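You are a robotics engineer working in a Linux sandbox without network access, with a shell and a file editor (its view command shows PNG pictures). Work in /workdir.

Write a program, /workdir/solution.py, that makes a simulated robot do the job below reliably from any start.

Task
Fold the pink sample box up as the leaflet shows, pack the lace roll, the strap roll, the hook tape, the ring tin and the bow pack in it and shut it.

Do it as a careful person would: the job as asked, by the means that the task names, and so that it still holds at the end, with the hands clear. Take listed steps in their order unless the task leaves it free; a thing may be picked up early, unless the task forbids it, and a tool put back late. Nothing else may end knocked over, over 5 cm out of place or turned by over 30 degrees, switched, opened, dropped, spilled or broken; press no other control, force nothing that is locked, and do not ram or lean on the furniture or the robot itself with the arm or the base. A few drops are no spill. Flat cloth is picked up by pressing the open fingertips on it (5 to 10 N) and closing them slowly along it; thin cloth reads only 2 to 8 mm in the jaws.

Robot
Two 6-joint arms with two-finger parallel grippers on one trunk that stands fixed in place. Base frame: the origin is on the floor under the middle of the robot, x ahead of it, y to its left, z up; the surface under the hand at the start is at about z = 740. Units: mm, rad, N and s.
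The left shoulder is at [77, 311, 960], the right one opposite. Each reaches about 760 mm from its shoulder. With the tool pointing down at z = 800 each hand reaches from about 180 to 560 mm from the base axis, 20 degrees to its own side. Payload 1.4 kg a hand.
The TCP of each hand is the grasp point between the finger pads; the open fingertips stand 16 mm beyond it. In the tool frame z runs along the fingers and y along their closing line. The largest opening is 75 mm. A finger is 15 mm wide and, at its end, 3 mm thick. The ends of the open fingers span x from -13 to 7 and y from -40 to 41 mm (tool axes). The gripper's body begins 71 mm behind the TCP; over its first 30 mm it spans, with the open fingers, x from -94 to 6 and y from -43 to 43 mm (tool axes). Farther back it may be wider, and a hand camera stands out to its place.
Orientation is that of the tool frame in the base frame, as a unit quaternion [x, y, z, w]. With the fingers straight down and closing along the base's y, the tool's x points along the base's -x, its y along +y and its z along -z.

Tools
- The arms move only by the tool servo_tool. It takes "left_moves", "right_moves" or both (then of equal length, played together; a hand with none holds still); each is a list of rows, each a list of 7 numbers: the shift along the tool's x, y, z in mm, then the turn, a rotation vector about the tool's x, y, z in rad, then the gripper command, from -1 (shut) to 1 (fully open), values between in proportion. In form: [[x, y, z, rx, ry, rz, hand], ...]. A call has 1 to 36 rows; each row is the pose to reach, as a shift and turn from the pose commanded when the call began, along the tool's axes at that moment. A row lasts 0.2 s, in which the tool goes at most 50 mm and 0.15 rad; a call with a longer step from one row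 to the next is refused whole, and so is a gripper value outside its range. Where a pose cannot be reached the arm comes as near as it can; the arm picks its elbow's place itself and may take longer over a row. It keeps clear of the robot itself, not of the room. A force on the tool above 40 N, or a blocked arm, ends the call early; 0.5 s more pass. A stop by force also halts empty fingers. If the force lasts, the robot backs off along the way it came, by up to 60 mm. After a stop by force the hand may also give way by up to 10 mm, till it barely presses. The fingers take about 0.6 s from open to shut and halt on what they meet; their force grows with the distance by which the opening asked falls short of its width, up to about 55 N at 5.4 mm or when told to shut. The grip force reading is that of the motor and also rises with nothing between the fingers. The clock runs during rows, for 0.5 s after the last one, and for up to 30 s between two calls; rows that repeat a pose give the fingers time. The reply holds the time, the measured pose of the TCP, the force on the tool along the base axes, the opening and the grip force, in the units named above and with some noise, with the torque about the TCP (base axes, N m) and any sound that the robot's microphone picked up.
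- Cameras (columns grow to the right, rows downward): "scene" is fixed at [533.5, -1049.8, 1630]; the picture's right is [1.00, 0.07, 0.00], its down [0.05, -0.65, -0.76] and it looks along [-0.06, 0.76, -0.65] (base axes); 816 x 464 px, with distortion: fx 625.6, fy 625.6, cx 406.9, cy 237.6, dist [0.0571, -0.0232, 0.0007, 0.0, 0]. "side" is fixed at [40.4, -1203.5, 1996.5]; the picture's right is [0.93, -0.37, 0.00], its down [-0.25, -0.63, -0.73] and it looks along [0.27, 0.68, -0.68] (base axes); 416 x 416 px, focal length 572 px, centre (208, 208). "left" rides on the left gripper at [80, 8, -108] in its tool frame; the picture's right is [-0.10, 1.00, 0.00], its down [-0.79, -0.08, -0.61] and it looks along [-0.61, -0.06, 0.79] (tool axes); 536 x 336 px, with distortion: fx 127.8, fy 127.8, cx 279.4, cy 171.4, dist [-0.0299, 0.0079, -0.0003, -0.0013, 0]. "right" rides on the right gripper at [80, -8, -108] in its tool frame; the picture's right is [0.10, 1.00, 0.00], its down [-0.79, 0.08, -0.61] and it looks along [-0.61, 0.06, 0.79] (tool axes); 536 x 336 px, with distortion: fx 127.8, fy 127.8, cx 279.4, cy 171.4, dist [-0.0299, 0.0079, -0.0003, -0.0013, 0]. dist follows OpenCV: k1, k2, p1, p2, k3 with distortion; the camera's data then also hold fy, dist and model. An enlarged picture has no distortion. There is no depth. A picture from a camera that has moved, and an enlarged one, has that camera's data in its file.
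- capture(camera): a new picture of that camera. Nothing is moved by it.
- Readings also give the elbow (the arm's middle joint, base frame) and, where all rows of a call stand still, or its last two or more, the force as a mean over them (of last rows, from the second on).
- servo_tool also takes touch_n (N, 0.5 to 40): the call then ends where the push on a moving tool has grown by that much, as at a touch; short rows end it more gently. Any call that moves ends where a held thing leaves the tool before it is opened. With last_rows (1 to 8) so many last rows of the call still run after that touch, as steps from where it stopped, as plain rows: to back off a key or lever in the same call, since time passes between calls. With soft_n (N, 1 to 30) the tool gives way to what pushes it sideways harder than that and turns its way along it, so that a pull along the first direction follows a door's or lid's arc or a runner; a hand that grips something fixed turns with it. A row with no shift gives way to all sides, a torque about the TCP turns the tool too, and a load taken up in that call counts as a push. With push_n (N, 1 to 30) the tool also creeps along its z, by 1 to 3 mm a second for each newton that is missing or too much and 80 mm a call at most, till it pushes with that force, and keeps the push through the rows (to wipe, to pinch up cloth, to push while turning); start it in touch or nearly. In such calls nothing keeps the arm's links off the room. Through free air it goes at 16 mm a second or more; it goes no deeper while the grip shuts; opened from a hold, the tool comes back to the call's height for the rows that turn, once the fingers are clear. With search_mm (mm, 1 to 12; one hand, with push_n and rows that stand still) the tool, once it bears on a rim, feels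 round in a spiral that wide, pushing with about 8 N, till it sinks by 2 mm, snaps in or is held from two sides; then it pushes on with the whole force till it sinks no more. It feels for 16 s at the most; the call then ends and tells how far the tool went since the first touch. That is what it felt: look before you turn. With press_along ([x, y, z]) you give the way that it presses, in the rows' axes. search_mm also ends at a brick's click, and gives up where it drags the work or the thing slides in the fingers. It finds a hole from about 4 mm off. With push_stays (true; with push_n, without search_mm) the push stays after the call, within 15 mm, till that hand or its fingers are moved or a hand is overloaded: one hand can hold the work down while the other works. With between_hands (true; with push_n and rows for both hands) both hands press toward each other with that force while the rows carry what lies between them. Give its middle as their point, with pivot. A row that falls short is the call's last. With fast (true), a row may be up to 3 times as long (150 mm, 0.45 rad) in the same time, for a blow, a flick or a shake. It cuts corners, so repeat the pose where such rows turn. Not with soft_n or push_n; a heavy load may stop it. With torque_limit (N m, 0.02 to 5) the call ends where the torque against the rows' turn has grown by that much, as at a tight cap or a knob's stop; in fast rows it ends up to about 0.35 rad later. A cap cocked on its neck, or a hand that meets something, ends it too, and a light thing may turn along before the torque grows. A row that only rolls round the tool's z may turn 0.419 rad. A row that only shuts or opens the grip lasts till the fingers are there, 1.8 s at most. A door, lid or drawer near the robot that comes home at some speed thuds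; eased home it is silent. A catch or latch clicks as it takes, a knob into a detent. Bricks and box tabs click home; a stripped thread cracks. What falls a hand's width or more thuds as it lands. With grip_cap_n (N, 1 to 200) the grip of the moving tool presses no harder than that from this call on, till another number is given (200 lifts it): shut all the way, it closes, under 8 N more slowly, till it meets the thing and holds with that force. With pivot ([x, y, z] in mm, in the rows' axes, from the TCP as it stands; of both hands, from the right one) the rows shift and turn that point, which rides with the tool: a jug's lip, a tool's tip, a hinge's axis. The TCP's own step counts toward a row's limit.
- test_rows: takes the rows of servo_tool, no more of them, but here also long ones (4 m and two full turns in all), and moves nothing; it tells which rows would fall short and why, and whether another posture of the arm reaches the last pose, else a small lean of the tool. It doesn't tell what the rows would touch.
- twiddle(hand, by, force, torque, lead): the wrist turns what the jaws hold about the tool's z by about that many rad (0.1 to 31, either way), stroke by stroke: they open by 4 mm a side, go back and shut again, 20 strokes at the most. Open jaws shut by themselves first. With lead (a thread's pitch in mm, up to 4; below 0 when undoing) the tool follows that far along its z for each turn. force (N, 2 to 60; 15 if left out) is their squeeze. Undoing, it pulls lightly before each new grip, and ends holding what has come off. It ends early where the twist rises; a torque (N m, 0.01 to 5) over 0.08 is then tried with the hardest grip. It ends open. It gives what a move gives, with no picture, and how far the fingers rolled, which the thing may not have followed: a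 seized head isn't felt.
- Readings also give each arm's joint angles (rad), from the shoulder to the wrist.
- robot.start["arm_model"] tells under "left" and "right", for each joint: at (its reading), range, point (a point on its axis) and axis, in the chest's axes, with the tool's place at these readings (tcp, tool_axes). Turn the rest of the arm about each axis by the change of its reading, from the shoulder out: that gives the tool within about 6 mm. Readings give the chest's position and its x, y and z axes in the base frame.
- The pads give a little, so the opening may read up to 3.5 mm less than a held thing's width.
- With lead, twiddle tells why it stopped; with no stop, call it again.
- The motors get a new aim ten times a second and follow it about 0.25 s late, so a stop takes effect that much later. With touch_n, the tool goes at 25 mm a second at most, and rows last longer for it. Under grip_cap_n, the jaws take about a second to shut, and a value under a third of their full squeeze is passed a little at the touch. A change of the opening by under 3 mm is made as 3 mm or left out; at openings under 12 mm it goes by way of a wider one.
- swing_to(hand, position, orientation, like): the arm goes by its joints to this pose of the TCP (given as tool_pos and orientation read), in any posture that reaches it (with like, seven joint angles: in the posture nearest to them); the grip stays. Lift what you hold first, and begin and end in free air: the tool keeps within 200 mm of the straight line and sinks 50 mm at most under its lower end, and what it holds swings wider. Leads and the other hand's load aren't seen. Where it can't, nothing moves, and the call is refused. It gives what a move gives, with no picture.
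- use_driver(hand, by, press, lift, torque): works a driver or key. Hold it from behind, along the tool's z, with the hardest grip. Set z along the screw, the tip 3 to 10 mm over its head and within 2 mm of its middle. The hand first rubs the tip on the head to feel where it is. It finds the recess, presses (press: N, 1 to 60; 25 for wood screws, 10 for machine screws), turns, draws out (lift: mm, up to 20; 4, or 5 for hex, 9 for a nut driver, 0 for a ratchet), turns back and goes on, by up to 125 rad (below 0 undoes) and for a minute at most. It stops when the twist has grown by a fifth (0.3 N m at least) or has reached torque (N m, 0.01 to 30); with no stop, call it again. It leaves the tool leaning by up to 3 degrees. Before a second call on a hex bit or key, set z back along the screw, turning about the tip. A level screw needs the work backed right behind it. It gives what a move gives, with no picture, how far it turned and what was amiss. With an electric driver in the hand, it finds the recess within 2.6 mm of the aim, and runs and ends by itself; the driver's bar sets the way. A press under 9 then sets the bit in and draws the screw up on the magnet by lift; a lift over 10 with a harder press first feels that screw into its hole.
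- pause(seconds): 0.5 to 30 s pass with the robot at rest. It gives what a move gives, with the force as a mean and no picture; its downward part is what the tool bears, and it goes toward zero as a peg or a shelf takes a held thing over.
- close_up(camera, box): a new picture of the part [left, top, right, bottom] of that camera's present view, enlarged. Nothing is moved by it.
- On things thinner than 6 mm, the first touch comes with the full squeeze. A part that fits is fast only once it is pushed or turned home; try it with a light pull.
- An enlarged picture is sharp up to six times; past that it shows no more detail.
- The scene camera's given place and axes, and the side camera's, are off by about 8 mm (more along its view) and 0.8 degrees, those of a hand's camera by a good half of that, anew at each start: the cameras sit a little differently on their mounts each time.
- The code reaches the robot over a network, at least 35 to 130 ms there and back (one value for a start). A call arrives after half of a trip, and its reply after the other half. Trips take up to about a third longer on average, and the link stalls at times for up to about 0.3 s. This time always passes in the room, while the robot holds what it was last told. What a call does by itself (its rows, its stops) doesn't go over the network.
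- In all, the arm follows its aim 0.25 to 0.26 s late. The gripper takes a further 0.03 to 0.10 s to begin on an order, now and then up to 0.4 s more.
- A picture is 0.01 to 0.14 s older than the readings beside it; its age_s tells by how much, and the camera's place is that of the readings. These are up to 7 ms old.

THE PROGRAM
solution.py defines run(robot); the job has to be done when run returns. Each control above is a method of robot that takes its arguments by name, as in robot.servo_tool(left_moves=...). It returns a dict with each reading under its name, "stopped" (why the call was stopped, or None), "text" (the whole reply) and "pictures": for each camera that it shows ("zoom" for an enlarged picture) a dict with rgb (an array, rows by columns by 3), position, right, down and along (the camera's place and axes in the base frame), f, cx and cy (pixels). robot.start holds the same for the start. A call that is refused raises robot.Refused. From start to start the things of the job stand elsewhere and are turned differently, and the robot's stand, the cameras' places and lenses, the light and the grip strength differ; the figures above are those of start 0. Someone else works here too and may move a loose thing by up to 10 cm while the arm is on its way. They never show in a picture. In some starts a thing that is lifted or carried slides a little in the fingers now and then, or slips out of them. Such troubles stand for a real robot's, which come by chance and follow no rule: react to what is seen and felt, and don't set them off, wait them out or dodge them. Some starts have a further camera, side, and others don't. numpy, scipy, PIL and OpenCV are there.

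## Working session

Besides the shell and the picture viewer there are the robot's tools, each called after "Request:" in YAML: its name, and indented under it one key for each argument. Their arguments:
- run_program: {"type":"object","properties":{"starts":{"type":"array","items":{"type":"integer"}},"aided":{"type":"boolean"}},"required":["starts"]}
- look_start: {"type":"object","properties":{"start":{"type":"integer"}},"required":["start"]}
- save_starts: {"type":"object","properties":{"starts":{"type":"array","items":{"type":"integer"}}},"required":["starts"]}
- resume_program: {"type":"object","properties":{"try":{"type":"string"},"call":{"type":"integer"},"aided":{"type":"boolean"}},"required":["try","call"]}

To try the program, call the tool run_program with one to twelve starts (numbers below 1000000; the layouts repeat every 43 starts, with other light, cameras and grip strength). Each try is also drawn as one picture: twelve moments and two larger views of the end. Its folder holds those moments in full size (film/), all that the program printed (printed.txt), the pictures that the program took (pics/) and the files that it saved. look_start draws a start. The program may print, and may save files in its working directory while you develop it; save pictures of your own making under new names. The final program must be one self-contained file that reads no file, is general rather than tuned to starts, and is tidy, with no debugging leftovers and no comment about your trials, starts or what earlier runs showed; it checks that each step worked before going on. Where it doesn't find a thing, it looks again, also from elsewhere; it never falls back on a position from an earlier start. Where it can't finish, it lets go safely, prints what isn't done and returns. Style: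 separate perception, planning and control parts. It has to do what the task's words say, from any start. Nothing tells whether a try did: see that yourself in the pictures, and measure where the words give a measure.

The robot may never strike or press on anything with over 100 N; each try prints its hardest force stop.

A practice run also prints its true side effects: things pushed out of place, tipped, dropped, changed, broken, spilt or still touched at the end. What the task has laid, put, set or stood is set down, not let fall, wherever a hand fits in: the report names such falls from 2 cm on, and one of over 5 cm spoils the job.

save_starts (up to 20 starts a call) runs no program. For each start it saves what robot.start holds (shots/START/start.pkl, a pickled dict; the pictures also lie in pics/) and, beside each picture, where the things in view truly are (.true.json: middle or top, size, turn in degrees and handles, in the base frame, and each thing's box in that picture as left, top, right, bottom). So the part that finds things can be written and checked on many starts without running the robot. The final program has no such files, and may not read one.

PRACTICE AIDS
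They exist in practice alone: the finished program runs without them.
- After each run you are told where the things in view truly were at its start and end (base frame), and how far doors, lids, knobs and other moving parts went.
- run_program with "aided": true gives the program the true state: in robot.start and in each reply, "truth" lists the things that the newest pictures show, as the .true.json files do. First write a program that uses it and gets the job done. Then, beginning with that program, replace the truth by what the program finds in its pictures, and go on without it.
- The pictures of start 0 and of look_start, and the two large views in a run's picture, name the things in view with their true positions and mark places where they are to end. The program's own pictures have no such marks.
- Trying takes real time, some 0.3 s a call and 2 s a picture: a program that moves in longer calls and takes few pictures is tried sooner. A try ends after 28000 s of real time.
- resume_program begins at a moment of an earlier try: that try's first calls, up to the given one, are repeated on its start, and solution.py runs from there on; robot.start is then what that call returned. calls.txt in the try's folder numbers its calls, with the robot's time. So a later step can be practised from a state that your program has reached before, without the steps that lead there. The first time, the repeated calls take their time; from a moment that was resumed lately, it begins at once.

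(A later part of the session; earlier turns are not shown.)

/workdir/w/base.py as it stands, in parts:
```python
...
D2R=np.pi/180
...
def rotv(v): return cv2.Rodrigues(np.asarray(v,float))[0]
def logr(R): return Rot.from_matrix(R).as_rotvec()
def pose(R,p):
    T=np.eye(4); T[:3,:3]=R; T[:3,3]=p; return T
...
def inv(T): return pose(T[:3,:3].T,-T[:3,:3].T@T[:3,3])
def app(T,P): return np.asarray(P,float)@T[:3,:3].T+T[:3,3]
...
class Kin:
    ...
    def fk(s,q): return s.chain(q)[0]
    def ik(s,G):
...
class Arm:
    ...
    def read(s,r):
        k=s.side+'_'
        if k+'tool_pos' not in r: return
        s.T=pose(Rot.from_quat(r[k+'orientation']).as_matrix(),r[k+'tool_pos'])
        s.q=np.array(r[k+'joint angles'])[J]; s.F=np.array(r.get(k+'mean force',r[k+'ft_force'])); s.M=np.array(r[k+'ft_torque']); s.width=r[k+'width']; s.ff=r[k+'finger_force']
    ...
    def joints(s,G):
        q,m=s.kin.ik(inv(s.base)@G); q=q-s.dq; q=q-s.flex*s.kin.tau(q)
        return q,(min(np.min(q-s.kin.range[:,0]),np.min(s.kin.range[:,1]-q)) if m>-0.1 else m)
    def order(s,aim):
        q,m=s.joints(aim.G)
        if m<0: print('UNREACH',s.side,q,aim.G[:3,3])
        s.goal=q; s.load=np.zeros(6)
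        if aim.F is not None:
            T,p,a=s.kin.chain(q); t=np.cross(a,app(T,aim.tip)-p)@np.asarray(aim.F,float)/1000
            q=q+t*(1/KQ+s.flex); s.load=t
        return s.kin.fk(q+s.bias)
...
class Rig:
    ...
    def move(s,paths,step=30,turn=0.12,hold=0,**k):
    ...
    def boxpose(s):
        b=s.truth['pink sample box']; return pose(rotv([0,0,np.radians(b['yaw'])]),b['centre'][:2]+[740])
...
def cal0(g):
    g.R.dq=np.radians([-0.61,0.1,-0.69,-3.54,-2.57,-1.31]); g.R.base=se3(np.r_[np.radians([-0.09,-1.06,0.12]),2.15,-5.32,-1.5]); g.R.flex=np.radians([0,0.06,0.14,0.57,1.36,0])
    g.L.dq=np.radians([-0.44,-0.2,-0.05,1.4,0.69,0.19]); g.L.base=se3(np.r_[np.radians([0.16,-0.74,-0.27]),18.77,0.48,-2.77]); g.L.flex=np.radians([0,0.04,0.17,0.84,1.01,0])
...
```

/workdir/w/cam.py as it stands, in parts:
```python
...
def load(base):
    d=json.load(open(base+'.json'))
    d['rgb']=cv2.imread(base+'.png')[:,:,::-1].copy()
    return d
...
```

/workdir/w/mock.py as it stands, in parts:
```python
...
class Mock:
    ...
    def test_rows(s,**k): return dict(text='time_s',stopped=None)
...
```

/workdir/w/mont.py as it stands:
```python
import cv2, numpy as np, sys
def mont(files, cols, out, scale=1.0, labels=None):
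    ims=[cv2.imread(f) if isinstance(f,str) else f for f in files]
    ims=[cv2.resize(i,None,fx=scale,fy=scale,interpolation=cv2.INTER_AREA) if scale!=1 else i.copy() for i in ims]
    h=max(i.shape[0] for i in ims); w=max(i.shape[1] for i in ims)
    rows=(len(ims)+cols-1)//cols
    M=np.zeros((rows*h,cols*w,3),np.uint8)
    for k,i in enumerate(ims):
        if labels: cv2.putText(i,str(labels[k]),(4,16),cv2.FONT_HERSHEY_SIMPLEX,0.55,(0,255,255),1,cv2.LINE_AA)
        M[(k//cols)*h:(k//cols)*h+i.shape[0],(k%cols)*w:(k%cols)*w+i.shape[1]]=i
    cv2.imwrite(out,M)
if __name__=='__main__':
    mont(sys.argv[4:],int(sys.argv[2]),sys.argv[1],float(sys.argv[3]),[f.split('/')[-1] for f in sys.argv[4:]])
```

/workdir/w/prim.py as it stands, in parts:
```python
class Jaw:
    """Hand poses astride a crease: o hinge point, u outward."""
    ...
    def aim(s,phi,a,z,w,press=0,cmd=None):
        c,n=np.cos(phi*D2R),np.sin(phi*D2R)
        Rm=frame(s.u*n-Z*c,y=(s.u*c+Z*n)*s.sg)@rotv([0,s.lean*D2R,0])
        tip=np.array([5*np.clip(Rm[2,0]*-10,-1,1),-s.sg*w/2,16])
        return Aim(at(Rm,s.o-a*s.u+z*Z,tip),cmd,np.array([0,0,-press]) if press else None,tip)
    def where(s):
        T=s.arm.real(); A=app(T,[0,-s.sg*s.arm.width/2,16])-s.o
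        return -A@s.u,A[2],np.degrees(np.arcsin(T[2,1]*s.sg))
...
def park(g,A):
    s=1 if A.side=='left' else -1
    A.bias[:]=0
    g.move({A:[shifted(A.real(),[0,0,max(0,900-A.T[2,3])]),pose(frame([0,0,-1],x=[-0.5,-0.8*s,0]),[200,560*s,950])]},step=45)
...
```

```bash
cd /workdir; cat w/prim.py; cat w/e11.py; cat w/mock.py; cat w/v.py
```

```text
class Jaw:
    """Hand poses astride a crease: o hinge point, u outward."""
    def __init__(s,arm,o,u,sg,lean):
        s.arm=arm; s.o=np.array(o,float); s.u=unit(u); s.sg=sg; s.lean=lean
    def aim(s,phi,a,z,w,press=0,cmd=None):
        c,n=np.cos(phi*D2R),np.sin(phi*D2R)
        Rm=frame(s.u*n-Z*c,y=(s.u*c+Z*n)*s.sg)@rotv([0,s.lean*D2R,0])
        tip=np.array([5*np.clip(Rm[2,0]*-10,-1,1),-s.sg*w/2,16])
        return Aim(at(Rm,s.o-a*s.u+z*Z,tip),cmd,np.array([0,0,-press]) if press else None,tip)
    def where(s):
        T=s.arm.real(); A=app(T,[0,-s.sg*s.arm.width/2,16])-s.o
        return -A@s.u,A[2],np.degrees(np.arcsin(T[2,1]*s.sg))
def choose(g,arms,B,hinge,u,span,keys=((-5,24,3,75),(30,24,3,65),(25,0,3,3))):
    best=None; h=np.cross(Z,u)
    for A in arms:
        for sg in (1,-1):
            for lean in (-30,-20,-10,0,10,20,30):
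                for d in span:
                    j=Jaw(A,app(B,hinge+h*d),B[:3,:3]@u,sg,lean); G=j.aim(0,0,0,0).G
                    if G[2,0]>np.sin(16*D2R): continue
                    m=min(A.joints(j.aim(*k).G)[1] for k in keys)
                    sc=min(m,0.3)-abs(lean)*0.004-abs(d)*0.0005
                    if best is None or sc>best[0]: best=(sc,m,j,d)
    print('choose',best[2].arm.side,best[2].sg,best[2].lean,best[3],round(best[1],2))
    return best[2]
def flap_at(L,a,h,phi):
    """angle and jaw width when the edge sticks h above the tip"""
    k=(h+a*np.sin(phi*D2R))/L
    if k>0.85: return 90+phi,a*np.cos(phi*D2R)+2
    d=np.arcsin(k); return phi+d/D2R,L*np.cos(d)+a*np.cos(phi*D2R)
def stroke(g,j,L,a,rest,top,press=22,squeeze=11,show=lambda t:0,first=False):
    A=j.arm; h=max(0,L*np.sin(rest*D2R)-2)
    g.move({A:[j.aim(-2.2,a,12,75,cmd=75)]},hold=1,step=15)
    if first: g.settle(A)
    g.move({A:[j.aim(-2.2,a,2.8,75),j.aim(-2.2,a,2.8,75,press)]},step=8,hold=1)
    g.move({A:[j.aim(-2.2,a,2.8,L*np.cos(rest*D2R)+a,press,cmd=0)]},hold=4,grip_cap_n=squeeze); show('pinch')
    dw=A.width-flap_at(L,a,h,0)[1]
    g.move({A:[j.aim(t,a,2.8,flap_at(L,a,h,t)[1]+dw,press) for t in np.linspace(0,top,6)]},step=12,turn=0.08,hold=0); show('tilt')
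def let_go(g,j,a,top,press=22,show=lambda t:0):
    A=j.arm; w=A.width
    g.move({A:[j.aim(top-8,a,2.8,w,press),j.aim(top-10,a,2.8,75,press,cmd=75),j.aim(top-10,a,2.8,75,press),j.aim(top-15,a,2.8,75,0),j.aim(0,a,14,75)]},step=15,turn=0.1,hold=0); show('free')
def park(g,A):
    s=1 if A.side=='left' else -1
    A.bias[:]=0
    g.move({A:[shifted(A.real(),[0,0,max(0,900-A.T[2,3])]),pose(frame([0,0,-1],x=[-0.5,-0.8*s,0]),[200,560*s,950])]},step=45)
def pinch_lift(g,j,L,tops=(22,26),press=22,squeeze=11,show=lambda t:0):
    A=j.arm; a0=66-L
    g.move({A:[j.aim(-2.2,a0,90,73,cmd=73),j.aim(-2.2,a0,10,73)]},hold=1); g.settle(A)
    g.move({A:[j.aim(-2.2,a0,2.8,73),j.aim(-2.2,a0,2.8,73,press)]},step=4,hold=1)
    g.grip(A,0,hold=4,grip_cap_n=squeeze); show('pinch')
    for i,top in enumerate(tops):
        if i:
            g.move({A:[j.aim(-2,a,2.8,72,press)]},step=12,turn=0.08,hold=1)
            g.move({A:[j.aim(-2,a,2.8,w+2,press,cmd=0)]},hold=5,step=4)
        w=A.width; a=j.where()[0]+2
        g.move({A:[j.aim(t,a,2.8,w-4*(t/28)**2,press) for t in np.linspace(0,top,4)]},step=12,turn=0.08,hold=0); show('tilt')
        w=A.width
        g.move({A:[j.aim(t,a,2.8,w,press) for t in (top-5,top-10)]+[j.aim(top-12,a,2.8,72,press,cmd=72)]},step=12,turn=0.08,hold=2)
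    g.move({A:[j.aim(top-12,a,2.8,72,0),j.aim(0,a,50,72,0)]},step=12); show('free')
def holder(g,A,p,lean=25,yaw=0,press=20,w=75):
    d=unit((p-A.kin.o)*[1,1,0]); d=rotv([0,0,yaw*D2R])@d
    Rm=frame(d*np.sin(lean*D2R)-Z*np.cos(lean*D2R),x=-d); tip=np.array([5,0,16.])
    g.move({A:[Aim(at(Rm,p+Z*90,tip),w,tip=tip),Aim(at(Rm,p+Z*8,tip),tip=tip)]},hold=1); g.settle(A,tol=2)
    g.move({A:[Aim(at(Rm,p,tip),tip=tip),Aim(at(Rm,p,tip),F=-Z*press,tip=tip)]},step=5,hold=1)
def shower(g,j,B):
    def show(tag):
        look(g,j.o+Z*15,90); b=g.truth['pink sample box']; A=j.arm
        print(g.n,tag,np.round(j.where(),1),'F',(B[:3,:3].T@A.F).round(),'w',A.width,A.ff,{short(k):v for k,v in g.angles().items() if abs(v)>3},app(inv(B),b['centre']).round(),b['yaw'])
    return show
def fold_flap(g,arms,hinge,u,L,span,slide=None,over=True):
    B=g.boxpose(); u=np.array(u,float); hinge=np.array(hinge,float)
    j=choose(g,arms,B,hinge,u,span); A=j.arm; show=shower(g,j,B); quiet=lambda t:0
    local=app(inv(B),j.o)
    def again():
        look(g,j.o+Z*15,90); B=g.boxpose(); j.o=app(B,local); j.u=B[:3,:3]@u
    g.move({A:[j.aim(-2.2,22,90,75,cmd=75)]})
    for rest,top in ((0,26),(16,32)):
        a=min(68-L*np.cos(rest*D2R),L*0.6); stroke(g,j,L,a,rest,top,first=rest==0); let_go(g,j,a,top,show=show); again()
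    a=68-L*np.cos(30*D2R); stroke(g,j,L,a,30,34,press=24,squeeze=13)
    g.move({A:[j.aim(34,a,2.8,a*0.83+2,24)]},hold=3,step=8); show('flush')
    if slide is not None:
        again(); g.move({A:[j.aim(34,2,2.8,3,0),j.aim(-5,1.5,4,3)]},step=10,turn=0.08,hold=1); again(); show('upright')
        G=A.real(); g.move({A:[slide@inv(g.boxpose())@G]},step=8,hold=1); show('slid')
        g.grip(A,75,hold=3); again(); g.move({A:[j.aim(0,38,14,75)]})
    else: let_go(g,j,a,34,show=show); again()
    if over:
        a=L+2
        g.move({A:[j.aim(0,a,14,75),j.aim(2,a,2.8,75),j.aim(2,a,2.8,75,26),j.aim(20,a,2.8,a,26,cmd=0)]},hold=3,step=10,turn=0.08,grip_cap_n=17)
        g.move({A:[j.aim(34,a,2.8,a*0.55,26)]},hold=4,step=10,turn=0.08); show('over')
        g.call('pause',seconds=10); show('held'); let_go(g,j,a,34,26,show=show)
    g.move({A:[j.aim(0,38,90,75)]})
def run(robot):
    g=Rig(robot); cal0(g); L,R=g.L,g.R
    park(g,R)
    fold_flap(g,[L],[101.5,0,0],[1,0,0],45,(-40,),slide=pose(rotv([0,0,-176*D2R]),[425,85,740]))
    fold_flap(g,[L],[-101.5,0,0],[-1,0,0],45,(0,30))
import sys,pickle,json,runpy,numpy as np,glob
from scipy.spatial.transform import Rotation as Rot
class Mock:
    class Refused(Exception): pass
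    def __init__(s,n,ns):
        s.start=pickle.load(open('/workdir/shots/%d/start.pkl'%n,'rb')); s.ns=ns
        th={}
        for f in glob.glob('/workdir/shots/%d/pics/*.true.json'%n):
            for t in json.load(open(f))['things']: th[t['name']]=t
        s.start['truth']=list(th.values()); s.r={k:v for k,v in s.start.items() if k not in('pictures','arm_model')}
        s.kin={k:ns['Kin'](s.start,k) for k in ('left','right')}
    def servo_tool(s,**k):
        for side in ('left','right'):
            rows=k.get(side+'_moves')
            if not rows: continue
            assert len(rows)<=36; a=np.array([[0]*7]+rows); assert abs(a[:,6]).max()<=1
            assert np.linalg.norm(np.diff(a[:,:3],axis=0),axis=1).max()<=50,'step'
            assert (Rot.from_rotvec(a[:-1,3:6]).inv()*Rot.from_rotvec(a[1:,3:6])).magnitude().max()<=0.15,'turn'
            R=Rot.from_quat(s.r[side+'_orientation']); r=rows[-1]
            s.r[side+'_tool_pos']=list(np.array(s.r[side+'_tool_pos'])+R.apply(r[:3])); R=R*Rot.from_rotvec(r[3:6]); s.r[side+'_orientation']=list(R.as_quat())
            s.r[side+'_width']=(r[6]+1)*37.5 if r[6]>-1 or 'grip_cap_n' not in k else 62
        return dict(s.r,stopped=None,text='time_s')
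    def test_rows(s,**k): return dict(text='time_s',stopped=None)
    def pause(s,**k): return dict(s.r,stopped=None,text='time_s')
    def close_up(s,camera,box): return dict(pictures={'zoom':s.start['pictures'][camera]},text='',stopped=None,truth=s.r['truth'])
    def capture(s,camera): return dict(pictures={camera:s.start['pictures'][camera]},text='',stopped=None)
if __name__=='__main__':
    ns=runpy.run_path('/workdir/solution.py')
    for n in sys.argv[1:] or ['0']: ns['run'](Mock(int(n),ns))
import sys,glob,os; sys.path.insert(0,'/workdir/w')
from mont import *
# v.py run cols scale indices(python slice list)
r=sys.argv[1]; runs=sorted(glob.glob('/workdir/runs/*'))
d=runs[int(r)] if r.startswith('-') else glob.glob('/workdir/runs/%03d_*'%int(r))[0]
pat=os.environ.get('P','pics/*.png')
fs=[f for f in sorted(glob.glob(d+'/'+pat)) if not os.path.basename(f).startswith('000_') or 'P' in os.environ]
sel=[]
for a in sys.argv[4:] or [':']:
    sel+=eval('fs[%s]'%a) if ':' in a else [fs[int(a)]]
g=float(os.environ.get('G',1.3)); sc=float(sys.argv[3])
ims=[np.clip(cv2.imread(f)*g,0,255).astype(np.uint8) for f in sel]
mont(ims,int(sys.argv[2]),'/workdir/w/m.png',sc,[os.path.basename(f)[:-4] for f in sel]); print(d,len(fs))
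```

View /workdir/w/leaf.png

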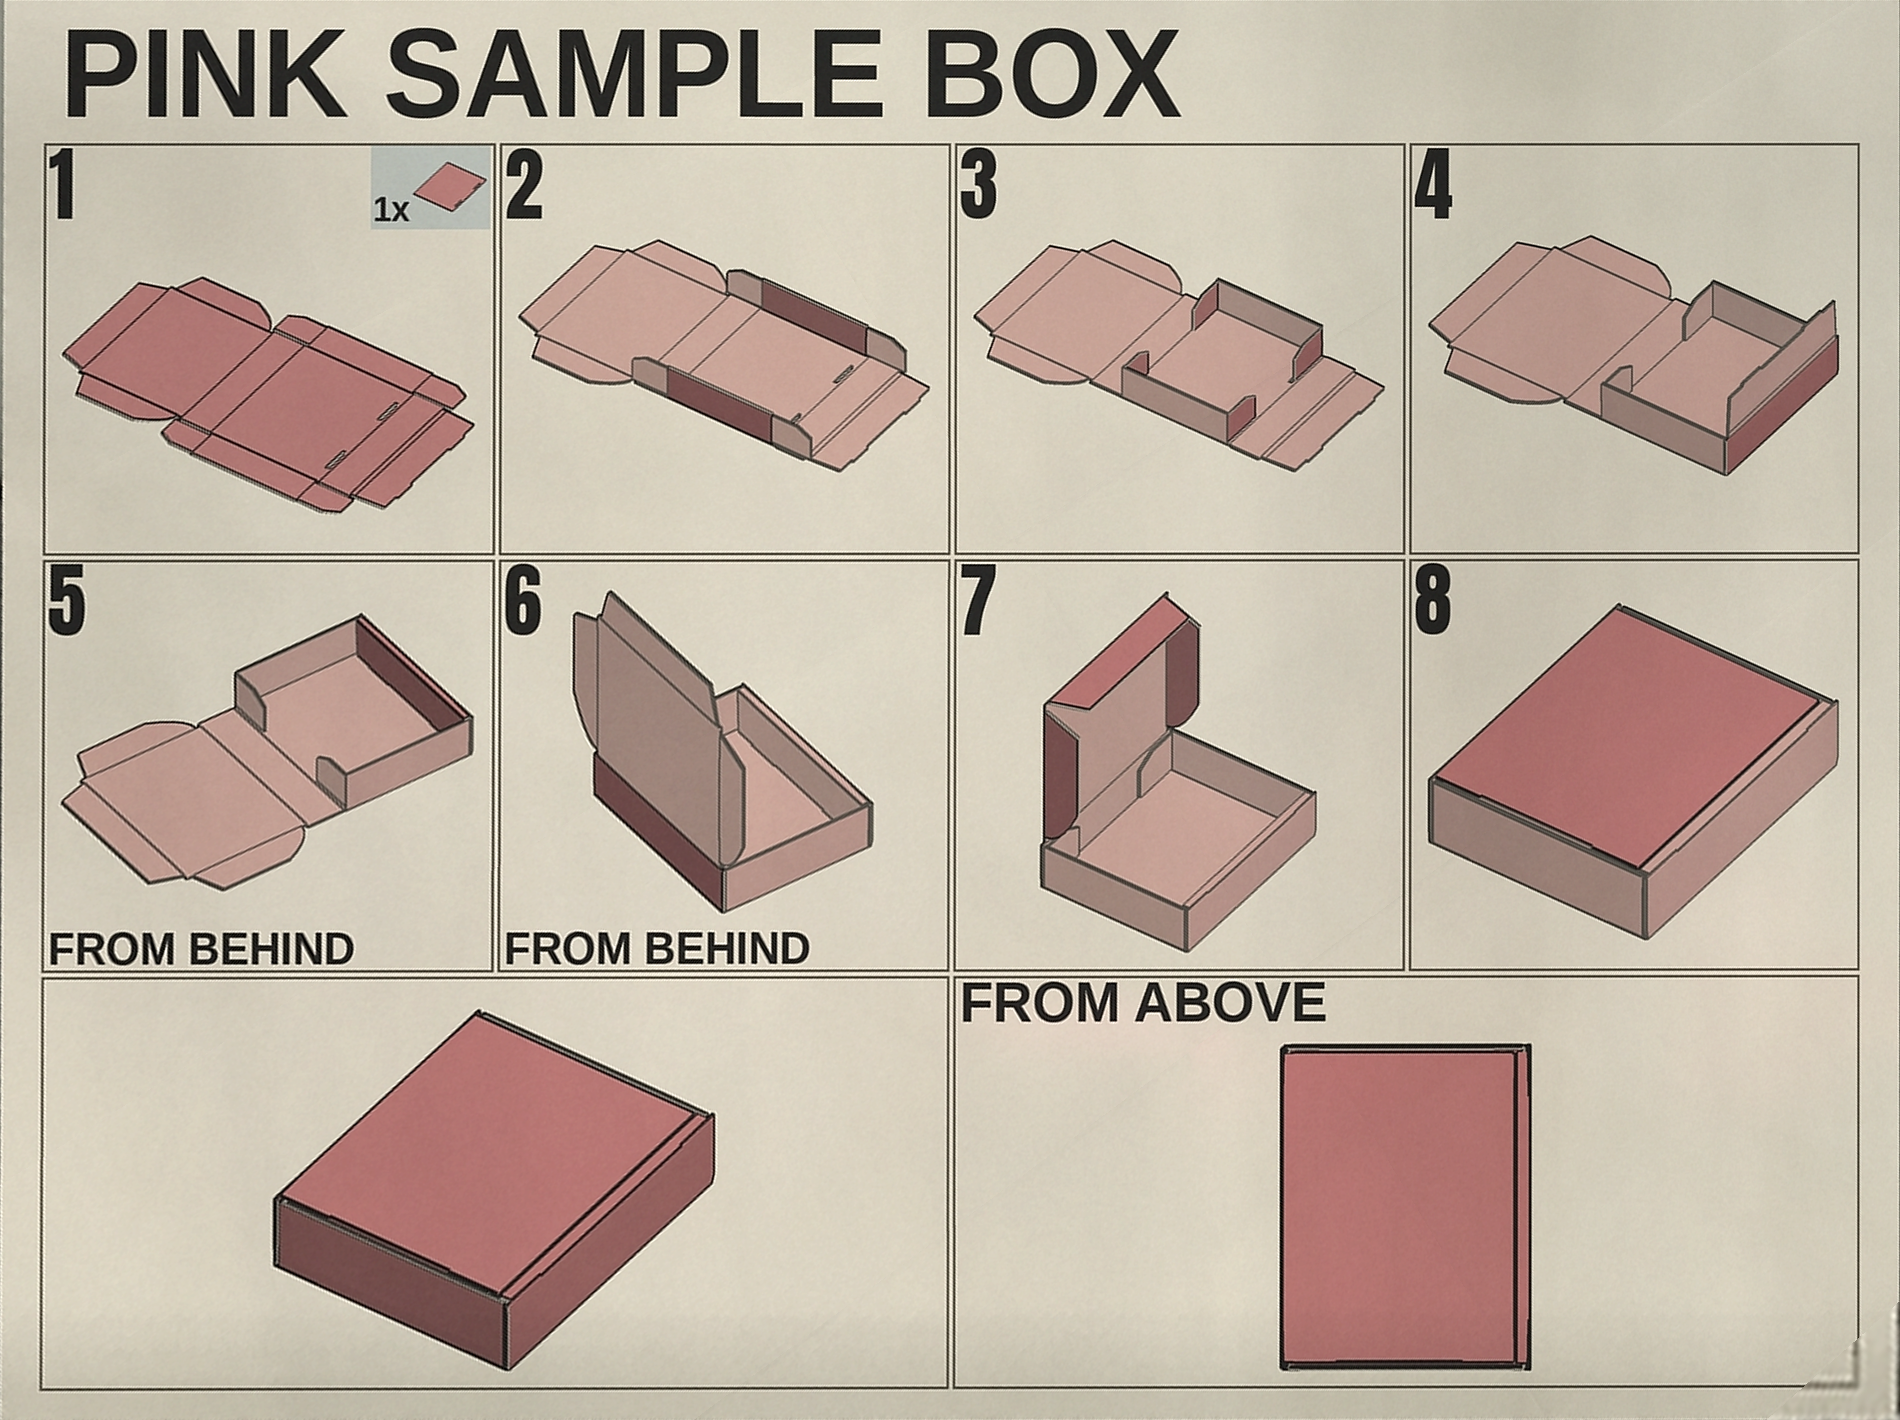

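View /workdir/start0/pics/000_scene.png

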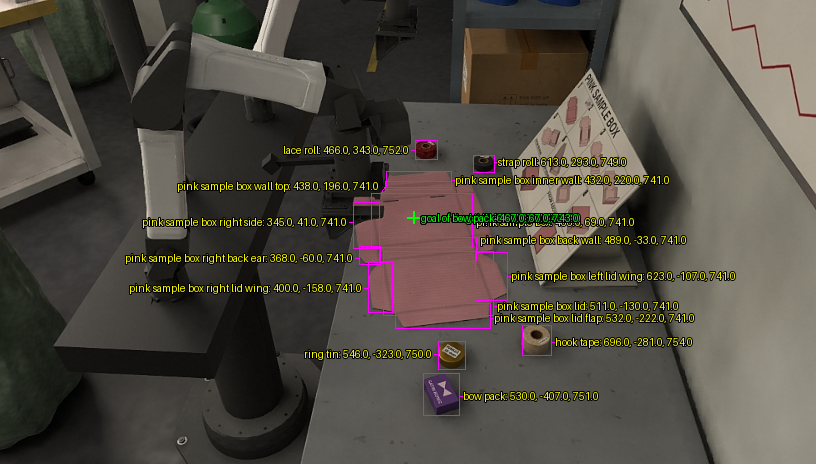

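```bash
cd /workdir; ls runs; cat runs/023_start0/printed.txt | cut -c1-260; cat runs/023_start0/calls.txt | cut -c1-150 | tail -70; python3 - <<'E'
import json
for t in json.load(open('/workdir/shots/0/pics/000_scene.true.json'))['things']: print(json.dumps(t)[:420])
E
```

```text
002_start0
003_start0
004_start4
005_start0
006_start0
007_start0
008_start0
009_start0
010_start0
011_start0
012_start0
013_start0
013_start4
014_start0
015_start0
016_start0
017_start0
018_start0
019_start0
020_start0
021_start0
022_start0
023_start0
choose left -1 -10 -40 0.44
11 free [23.9 16.6 -0.2] F [-0.  2.  0.] w 74.7 0.1 {'rs': 16.7} [ 0. -0.  2.] -167.0
18 free [25.1 17.  -0.1] F [-1.  0. -1.] w 75.0 0.1 {'rs': 33.1} [-6.  1.  2.] -168.0
25 flush [ 6.2 11.3 37.1] F [ 2.  1. 22.] w 3.1 10.1 {'rs': 129.4} [-5.  1.  2.] -168.0
29 upright [ 0.1  9.5 -4.8] F [-4.  2. -0.] w 2.9 7.8 {'rs': 84.8} [-6.  2.  1.] -168.0
31 slid [-34.7  11.6  -5.4] F [-1.  2. -1.] w 2.9 7.9 {'rs': 83.9} [ 34. -25.   3.] -176.0
37 over [16.2 17.3 39.6] F [ 2.  1. 24.] w 4.6 21.1 {'rbe': -4.7, 'rs': 135.8, 'rfe': -4.6} [ 35. -26.   2.] -176.0
39 held [15.8 17.4 39.7] F [ 0.  2. 25.] w 4.3 20.1 {'rbe': -3.9, 'rs': 135.8, 'rfe': -3.6} [ 35. -26.   2.] -176.0
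41 free [48.3 16.7 -0.3] F [-3.  3. -2.] w 75.0 0.0 {'rs': 79.9} [ 32. -25.   2.] -176.0
choose left 1 -10 30 0.32
NOTE 50 ['stopped in row 11 (left hand): the arm was blocked (hand on something outside); the commanded pose is now the measured one']
52 free [30.5 10.  -2.1] F [12. -5.  2.] w 74.5 0.0 {'rs': 79.7, 'ls': 15.1} [12. -3.  2.] -174.0
NOTE 57 ['stopped in row 11 (left hand): the arm was blocked (hand on something outside); the commanded pose is now the measured one']
59 free [39.5  6.1 -3.9] F [ 7. -2.  2.] w 75.0 0.0 {'rs': 79.4, 'ls': 25.9} [33. -1.  2.] -172.0
NOTE 64 ['stopped in row 14 (left hand): the arm was blocked (hand on something outside); the commanded pose is now the measured one']
NOTE 65 ['stopped in row 26 (left hand): the arm was blocked; the commanded pose is now the measured one']
66 flush [21.2 20.1 36.1] F [-2. -1. 29.] w 20.8 4.4 {'rs': 79.3, 'ls': 80.2} [52.  3.  1.] -171.0
68 free [39.5  4.9 -3.4] F [ 6. -4.  3.] w 74.7 0.1 {'rs': 79.1, 'ls': 57.3} [67.  4.  1.] -170.0
NOTE 71 ['stopped in row 9 (left hand): the arm was blocked (hand on something outside); the commanded pose is now the measured one']
72 over [24.7 22.2 37.6] F [-6.  1. 22.] w 5.5 3.5 {'rs': 79.1, 'lfe': -8.0, 'ls': 128.1, 'lbe': -8.1} [73.  7.  1.] -170.0
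74 held [26.  21.1 36.5] F [-0. -2.  4.] w 2.7 13.4 {'rs': 79.1, 'lfe': -8.0, 'ls': 127.4, 'lbe': -8.1} [73.  7.  1.] -170.0
NOTE 75 ['stopped in row 14 (left hand): the force on the tool passed its limit at 50 N (the readings are from after the stop); the commanded pose is now the measured one']
76 free [50.9  7.3 30.2] F [-1. -2.  7.] w 43.9 1.0 {'rs': 79.1, 'lfe': -9.7, 'ls': 93.6, 'lbe': -9.8} [85.  9.  1.] -170.0
8 17.0 s servo_tool
9 20.0 s servo_tool
10 22.7 s servo_tool
11 22.8 s close_up
12 22.9 s close_up
13 23.8 s servo_tool
14 27.4 s servo_tool
15 28.9 s servo_tool
16 31.7 s servo_tool
17 34.7 s servo_tool
18 34.7 s close_up
19 34.8 s close_up
20 35.7 s servo_tool
21 39.5 s servo_tool
22 41.0 s servo_tool
23 44.7 s servo_tool
24 46.2 s servo_tool
25 46.3 s close_up
26 46.3 s close_up
27 50.9 s servo_tool
28 51.0 s close_up
29 51.0 s close_up
30 53.2 s servo_tool
31 53.2 s close_up
32 55.0 s servo_tool
33 55.0 s close_up
34 55.8 s servo_tool
35 61.7 s servo_tool
36 64.7 s servo_tool
37 64.8 s close_up
38 75.3 s pause
39 75.4 s close_up
40 79.0 s servo_tool
41 79.0 s close_up
42 80.2 s servo_tool
43 82.4 s servo_tool
44 84.4 s servo_tool
45 85.5 s servo_tool
46 86.7 s servo_tool
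47 87.8 s servo_tool
48 91.4 s servo_tool
49 93.0 s servo_tool
50 96.9 s servo_tool
51 102.5 s servo_tool
52 102.5 s close_up
53 102.5 s close_up
54 103.7 s servo_tool
55 107.1 s servo_tool
56 108.8 s servo_tool
57 112.2 s servo_tool
58 117.9 s servo_tool
59 118.0 s close_up
60 118.0 s close_up
61 119.3 s servo_tool
62 122.7 s servo_tool
63 124.2 s servo_tool
64 128.1 s servo_tool
65 134.4 s servo_tool
66 134.4 s close_up
67 140.6 s servo_tool
68 140.6 s close_up
69 140.7 s close_up
70 147.0 s servo_tool
71 150.9 s servo_tool
72 151.0 s close_up
73 161.5 s pause
74 161.6 s close_up
75 164.9 s servo_tool
76 164.9 s close_up
77 166.5 s servo_tool
{"name": "pink sample box", "centre": [466.0, 69.0, 741.0], "size": [203.0, 163.0, 3.0], "yaw": -167.0, "tilt": 0, "foot_top_z": [740.0, 743.0], "box": [371, 193, 472, 247]}
{"name": "lace roll", "centre": [466.0, 343.0, 752.0], "size": [54.0, 54.0, 24.0], "yaw": 137.0, "tilt": 0, "foot_top_z": [740.0, 764.0], "box": [415, 140, 437, 159]}
{"name": "pink sample box inside", "top": [467.0, 67.0, 743.0], "size": [176.0, 126.0], "yaw": -167.0}
{"name": "strap roll", "centre": [613.0, 293.0, 749.0], "size": [52.0, 52.0, 18.0], "yaw": 169.0, "tilt": 0, "foot_top_z": [740.0, 758.0], "box": [473, 155, 494, 172]}
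{"name": "hook tape", "centre": [696.0, -281.0, 754.0], "size": [48.0, 48.0, 28.0], "yaw": 41.0, "tilt": 0, "foot_top_z": [740.0, 768.0], "box": [522, 325, 551, 355]}
{"name": "ring tin", "centre": [546.0, -323.0, 750.0], "size": [47.0, 47.0, 20.0], "yaw": -33.0, "tilt": 0, "foot_top_z": [740.0, 760.0], "box": [438, 341, 465, 369]}
{"name": "bow pack", "centre": [530.0, -407.0, 751.0], "size": [60.0, 40.0, 22.0], "yaw": -65.0, "tilt": 0, "foot_top_z": [740.0, 762.0], "box": [423, 373, 459, 415]}
{"name": "pink sample box right lid wing", "centre": [400.0, -158.0, 741.0], "handles": [[391.0, -170.0, 741.0]], "moves": "turns", "axis": [-0.22, 0.98, 0.0], "pivot": [416.0, -151.0, 741.0], "now": 0.0, "shut_open": [90.0, 0.0], "box": [368, 262, 392, 312]}
{"name": "pink sample box right back ear", "centre": [368.0, -60.0, 741.0], "handles": [[376.0, -77.0, 741.0]], "moves": "turns", "axis": [-0.98, -0.22, 0.0], "pivot": [362.0, -35.0, 741.0], "now": 0.0, "shut_open": [90.0, 0.0], "box": [359, 246, 380, 264]}
{"name": "pink sample box lid", "centre": [511.0, -130.0, 741.0], "moves": "turns", "axis": [-0.98, -0.22, 0.0], "pivot": [494.0, -55.0, 741.0], "now": 0.0, "shut_open": [90.0, 0.0], "box": [383, 251, 493, 315]}
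{"name": "pink sample box lid flap", "centre": [532.0, -222.0, 741.0], "handles": [[534.0, -232.0, 741.0]], "moves": "turns", "axis": [-0.98, -0.22, 0.0], "pivot": [528.0, -204.0, 741.0], "now": 0.0, "shut_open": [90.0, 0.0], "box": [395, 303, 490, 328]}
{"name": "pink sample box back wall", "centre": [489.0, -33.0, 741.0], "moves": "turns", "axis": [-0.98, -0.22, 0.0], "pivot": [484.0, -11.0, 741.0], "now": -0.0, "shut_open": [90.0, 0.0], "box": [379, 237, 476, 261]}
{"name": "pink sample box right side", "centre": [345.0, 41.0, 741.0], "moves": "turns", "axis": [-0.22, 0.98, 0.0], "pivot": [367.0, 46.0, 741.0], "now": 0.0, "shut_open": [90.0, 0.0], "box": [353, 202, 379, 248]}
{"name": "pink sample box inner wall", "centre": [432.0, 220.0, 741.0], "handles": [[429.0, 234.0, 741.0]], "moves": "turns", "axis": [0.98, 0.22, 0.0], "pivot": [437.0, 199.0, 741.0], "now": 0.0, "shut_open": [90.0, 0.0], "box": [386, 171, 451, 187]}
{"name": "pink sample box left lid wing", "centre": [623.0, -107.0, 741.0], "handles": [[637.0, -115.0, 741.0]], "moves": "turns", "axis": [0.22, -0.98, 0.0], "pivot": [606.0, -108.0, 741.0], "now": 0.0, "shut_open": [90.0, 0.0], "box": [475, 252, 507, 300]}
{"name": "pink sample box wall top", "centre": [438.0, 196.0, 741.0], "moves": "turns", "axis": [0.98, 0.22, 0.0], "pivot": [438.0, 192.0, 741.0], "now": -0.0, "shut_open": [90.0, 0.0], "box": [385, 181, 451, 189]}
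```

```bash
cd /workdir; cat > w/t1.py <<'E'
import pickle
exec(open('w/base.py').read()); exec(open('w/prim.py').read())
st=pickle.load(open('shots/0/start.pkl','rb'))
class Rb: start=st
g=Rig(Rb); cal0(g); L=g.L
B=pose(rotv([0,0,-176*D2R]),[425,85,740])
for name,o,u,sg,lean in (('near',[101.5,-40,0],[1,0,0],-1,-10),('far',[-101.5,-30,0],[-1,0,0],1,-10)):
    j=Jaw(L,app(B,o),B[:3,:3]@np.array(u,float),sg,lean)
    for phi,w,p in ((-2,68,22),(10,68,22),(16,75,22),(26,60,22),(32,55,22),(34,20,24),(20,47,26),(34,25,26)):
        a=j.aim(phi,24,2.8,w,p); C=L.order(a); G=L.kin.fk(L.goal)
        print(name,phi,p,'lead',(C[:3,3]-G[:3,3]).round(),np.linalg.norm(C[:3,3]-G[:3,3]).round(),'rot',np.linalg.norm(logr(C[:3,:3].T@G[:3,:3])).round(2),'dq',(L.kin.ik(C)[0]-L.goal).round(2),'q',L.goal)
E
python3 w/t1.py
```

```text
near -2 22 lead [-67.  35. -31.] 82.0 rot 0.27 dq [ 0.    0.09  0.07  0.09 -0.09  0.02] q [ 0.7   0.46  2.22  0.28  1.45 -0.8 ]
near 10 22 lead [-38.  22. -33.] 55.0 rot 0.15 dq [ 0.    0.09  0.06 -0.01 -0.02 -0.  ] q [ 0.62  0.56  2.01  0.56  1.3  -0.88]
near 16 22 lead [-23.  16. -36.] 46.0 rot 0.09 dq [ 0.    0.09  0.06 -0.06  0.   -0.01] q [ 0.59  0.62  1.91  0.7   1.24 -0.92]
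near 26 22 lead [  8.   7. -49.] 50.0 rot 0.08 dq [ 0.    0.09  0.05 -0.18  0.05 -0.03] q [ 0.52  0.78  1.68  0.95  1.15 -1.  ]
near 32 22 lead [ 24.   2. -59.] 64.0 rot 0.16 dq [ 0.    0.09  0.04 -0.24  0.07 -0.04] q [ 0.5   0.88  1.53  1.11  1.11 -1.06]
near 34 24 lead [ 41.  -0. -72.] 83.0 rot 0.24 dq [ 0.    0.1   0.04 -0.32  0.1  -0.06] q [ 0.47  0.98  1.39  1.18  1.1  -1.09]
near 20 26 lead [ -6.  13. -51.] 53.0 rot 0.05 dq [ 0.    0.11  0.06 -0.15  0.05 -0.03] q [ 0.54  0.71  1.78  0.81  1.21 -0.97]
near 34 26 lead [ 43.  -0. -77.] 88.0 rot 0.25 dq [ 0.    0.11  0.04 -0.35  0.11 -0.06] q [ 0.47  0.97  1.41  1.18  1.1  -1.09]
far -2 22 lead [-32.  17. -80.] 88.0 rot 0.13 dq [ 0.    0.13  0.07 -0.08  0.02 -0.02] q [ 0.39  1.17  0.87  1.02  1.38 -1.11]
far 10 22 lead [-70.  26. -80.] 110.0 rot 0.27 dq [ 0.    0.13  0.08  0.05 -0.03  0.01] q [ 0.42  0.94  1.32  0.61  1.48 -1.09]
far 16 22 lead [-85.  31. -84.] 123.0 rot 0.33 dq [ 0.    0.13  0.09  0.1  -0.04  0.02] q [ 0.44  0.86  1.47  0.44  1.53 -1.09]
far 26 22 lead [-113.   42.  -91.] 151.0 rot 0.45 dq [ 0.    0.13  0.09  0.21 -0.09  0.04] q [ 0.49  0.75  1.75  0.12  1.63 -1.08]
far 32 22 lead [-125.   48.  -97.] 165.0 rot 0.5 dq [ 0.    0.13  0.1   0.26 -0.11  0.05] q [ 0.51  0.72  1.88 -0.06  1.69 -1.08]
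far 34 24 lead [-148.   59. -102.] 189.0 rot 0.6 dq [ 0.    0.14  0.11  0.33 -0.15  0.06] q [ 0.54  0.71  1.98 -0.18  1.73 -1.07]
far 20 26 lead [-124.   45.  -95.] 163.0 rot 0.47 dq [ 0.    0.16  0.11  0.2  -0.09  0.03] q [ 0.47  0.79  1.65  0.28  1.57 -1.07]
far 34 26 lead [-160.   64. -107.] 203.0 rot 0.64 dq [ 0.    0.16  0.11  0.36 -0.16  0.07] q [ 0.54  0.71  1.97 -0.17  1.72 -1.07]
```

```bash
cd /workdir; cat > w/t1.py <<'E'
import pickle,io,contextlib
exec(open('w/base.py').read()); exec(open('w/prim.py').read())
st=pickle.load(open('shots/0/start.pkl','rb'))
class Rb: start=st
g=Rig(Rb); cal0(g)
for cx,cy,yaw in ((425,85,-176),(400,60,180),(400,60,160),(400,60,200),(400,0,180)):
  B=pose(rotv([0,0,yaw*D2R]),[cx,cy,740]); res=[]
  for A in (g.L,g.R):
    for sg in (1,-1):
      for lean in range(-30,31,5):
        for d in (-50,0,50):
          j=Jaw(A,app(B,[-101.5,d,0]),B[:3,:3]@np.array([-1,0,0.]),sg,lean)
          if j.aim(0,0,0,0).G[2,0]>np.sin(16*D2R): continue
          ls=[];ms=[]
          for phi,w,p in ((-2,68,18),(15,68,18),(30,55,18),(34,20,18)):
            a=j.aim(phi,24,2.8,w,p); ms.append(A.joints(a.G)[1])
            with contextlib.redirect_stdout(io.StringIO()): C=A.order(a)
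            ls.append(np.linalg.norm(C[:3,3]-A.kin.fk(A.goal)[:3,3]))
          if min(ms)>0.1: res.append((max(ls).round(),A.side,sg,lean,d,np.round(ls),round(min(ms),2)))
  res.sort(key=lambda t:t[0]); print(cx,cy,yaw)
  for s in ('left','right'):
    for r in [r for r in res if r[1]==s][:2]: print('   ',r)
E
python3 w/t1.py; cat w/e8.py
```

```text
425 85 -176
    (np.float64(113.0), 'left', 1, 10, -50, array([ 72.,  84., 105., 113.]), np.float64(0.11))
    (np.float64(120.0), 'left', 1, 5, -50, array([ 70.,  87., 111., 120.]), np.float64(0.3))
400 60 180
    (np.float64(110.0), 'left', 1, 10, -50, array([ 70.,  82., 103., 110.]), np.float64(0.24))
    (np.float64(117.0), 'left', 1, 5, -50, array([ 67.,  84., 109., 117.]), np.float64(0.36))
    (np.float64(149.0), 'right', -1, -20, 50, array([ 81., 108., 138., 149.]), np.float64(0.2))
    (np.float64(157.0), 'right', -1, -25, 50, array([ 88., 114., 145., 157.]), np.float64(0.2))
400 60 160
    (np.float64(137.0), 'left', 1, 10, -50, array([ 79.,  98., 126., 137.]), np.float64(0.2))
    (np.float64(140.0), 'left', 1, 5, 0, array([ 76.,  99., 129., 140.]), np.float64(0.1))
    (np.float64(109.0), 'right', -1, -10, 50, array([ 73.,  85., 103., 109.]), np.float64(0.29))
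    (np.float64(116.0), 'right', -1, -15, 50, array([ 76.,  92., 110., 116.]), np.float64(0.54))
400 60 200
    (np.float64(83.0), 'left', 1, 15, -50, array([67., 68., 79., 83.]), np.float64(0.18))
    (np.float64(86.0), 'left', 1, 10, -50, array([62., 66., 81., 86.]), np.float64(0.35))
400 0 180
    (np.float64(125.0), 'left', 1, 0, -50, array([ 71.,  92., 117., 125.]), np.float64(0.13))
    (np.float64(133.0), 'left', 1, -5, -50, array([ 73.,  97., 124., 133.]), np.float64(0.32))
    (np.float64(129.0), 'right', -1, -10, 50, array([ 70.,  90., 118., 129.]), np.float64(0.12))
    (np.float64(136.0), 'right', -1, -15, 50, array([ 73.,  94., 125., 136.]), np.float64(0.29))
def run(robot):
    g=Rig(robot); cal0(g); L,R=g.L,g.R
    park(g,R)
    B=g.boxpose(); u=np.array([1,0,0.]); j=choose(g,[L],B,u*101.5,u,(-40,0,40)); A=L
    def show(tag):
        look(g,j.o+Z*15,70); b=g.truth['pink sample box']
        print(g.n,tag,np.round(j.where(),1),'F',(B[:3,:3].T@L.F).round(),'w',L.width,L.ff,{short(k):v for k,v in g.angles().items()},app(inv(B),b['centre']).round(),b['yaw'],b['tilt'])
    a0=20; press=22; squeeze=11
    g.move({A:[j.aim(-2.2,a0,90,72,cmd=72),j.aim(-2.2,a0,10,72)]},hold=1); g.settle(A)
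    g.move({A:[j.aim(-2.2,a0,2.8,72),j.aim(-2.2,a0,2.8,72,press)]},step=4,hold=1)
    g.grip(A,0,hold=4,grip_cap_n=squeeze); show('pinch')
    for top,back in ((22,-5),(26,-8),(26,-8),(26,0),(26,0)):
        w=A.width; a=j.where()[0]
        g.move({A:[j.aim(t,a,2.8,w-4*(t/28)**2,press) for t in np.linspace(0,top,4)]},step=12,turn=0.08,hold=0); show('tilt')
        if A.width<20: break
        w=A.width; a=j.where()[0]
        g.move({A:[j.aim(t,a,2.8,w,press) for t in (top-5,top-10)]+[j.aim(top-12,a,2.8,72,press,cmd=72)]},step=12,turn=0.08,hold=2); show('open')
        g.move({A:[j.aim(back+3*(back<-5),a,2.8,72,press)]},step=12,turn=0.08,hold=1)
        g.move({A:[j.aim(-2,a,2.8,w+2,press,cmd=0)]},hold=5,step=4); show('pinch')
```

```bash
cd /workdir; grep -l test_rows w/e*.py runs/*/calls.txt; grep -h -i -E "clear of|itself|other arm|guard" runs/*/printed.txt | cut -c1-400 | sort | uniq -c | head; cat > w/e12.py <<'E'
def run(robot):
    g=Rig(robot); cal0(g); L,R=g.L,g.R
    park(g,R); B=g.boxpose()
    for phi in (28,0):
        j=Jaw(L,app(B,[-60,-30,0]),B[:3,:3]@np.array([-1,0,0.]),1,0)
        g.move({L:[j.aim(phi,0,60,60,cmd=60),j.aim(phi,0,2.8,60)]},hold=1)
        for p in (12,15,18,21,24,27,30):
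            r=g.move({L:[j.aim(phi,0,2.8,60,p)]},hold=12,step=15); c=L.order(j.aim(phi,0,2.8,60,p))
            print(phi,p,'lead',(c[:3,3]-L.T[:3,3]).round(),np.linalg.norm(c[:3,3]-L.T[:3,3]).round(),L.F,np.round(j.where(),1))
            if r['stopped']: break
        g.move({L:[j.aim(phi,0,60,60)]},step=45)
    print(robot.test_rows(left_moves=[[0,0,-50,0,0,0,1]],right_moves=[[0,0,-50,0,0,0,1]]))
    D=inv(R.cmd)@L.cmd
    r=robot.test_rows(right_moves=[list(np.r_[D[:3,3]*t,logr(D[:3,:3])*t,1]) for t in (0.3,0.6,0.7,0.8,0.9,1)])
    print(r)
E
cat w/base.py w/prim.py w/e12.py > solution.py; python3 w/mock.py 0 | tail -3 | cut -c1-200
```

```text
runs/005_start0/calls.txt
      1 NOTE 21 ['right hand out of reach, approached as far as the arm can: row 24 (row 24: the arm would meet the other arm; short by 8.0 mm and 0.052 rad)']
      1 NOTE 38 ['right hand out of reach, approached as far as the arm can: row 2 (row 2: the arm would meet the other arm; short by 6.0 mm and 0.0 rad)']
      1 NOTE 46 ['right hand out of reach, approached as far as the arm can: row 12 (row 12: the arm would meet the other arm; short by 5.0 mm and 0.017 rad)']
      1 NOTE 48 ['right hand out of reach, approached as far as the arm can: row 1 (row 1: the arm would meet the other arm; short by 4.0 mm and 0.017 rad)']
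      1 NOTE 50 ['right hand out of reach, approached as far as the arm can: row 5 (row 5: the arm would meet the other arm; short by 6.0 mm and 0.0 rad)']
      1 NOTE 52 ['right hand out of reach, approached as far as the arm can: row 1 (row 1: the arm would meet the other arm; short by 8.0 mm and 0.105 rad)']
      1 NOTE 54 ['right hand out of reach, approached as far as the arm can: row 1 (row 1: the arm would meet the other arm; short by 10.0 mm and 0.017 rad)']
      1 NOTE 56 ['right hand out of reach, approached as far as the arm can: row 1 (row 1: the arm would meet the other arm; short by 8.0 mm and 0.035 rad)']
      1 NOTE 58 ['right hand out of reach, approached as far as the arm can: row 1 (row 1: the arm would meet the other arm; short by 8.0 mm and 0.017 rad)']
      1 NOTE 60 ['right hand out of reach, approached as far as the arm can: row 1 (row 1: the arm would meet the other arm; short by 7.0 mm and 0.035 rad)']
0 30 lead [ 2. -0.  3.] 4.0 [ 0.   0.5 -0.9] [  36.7 -103.3   -7.7]
{'text': 'time_s', 'stopped': None}
{'text': 'time_s', 'stopped': None}
```

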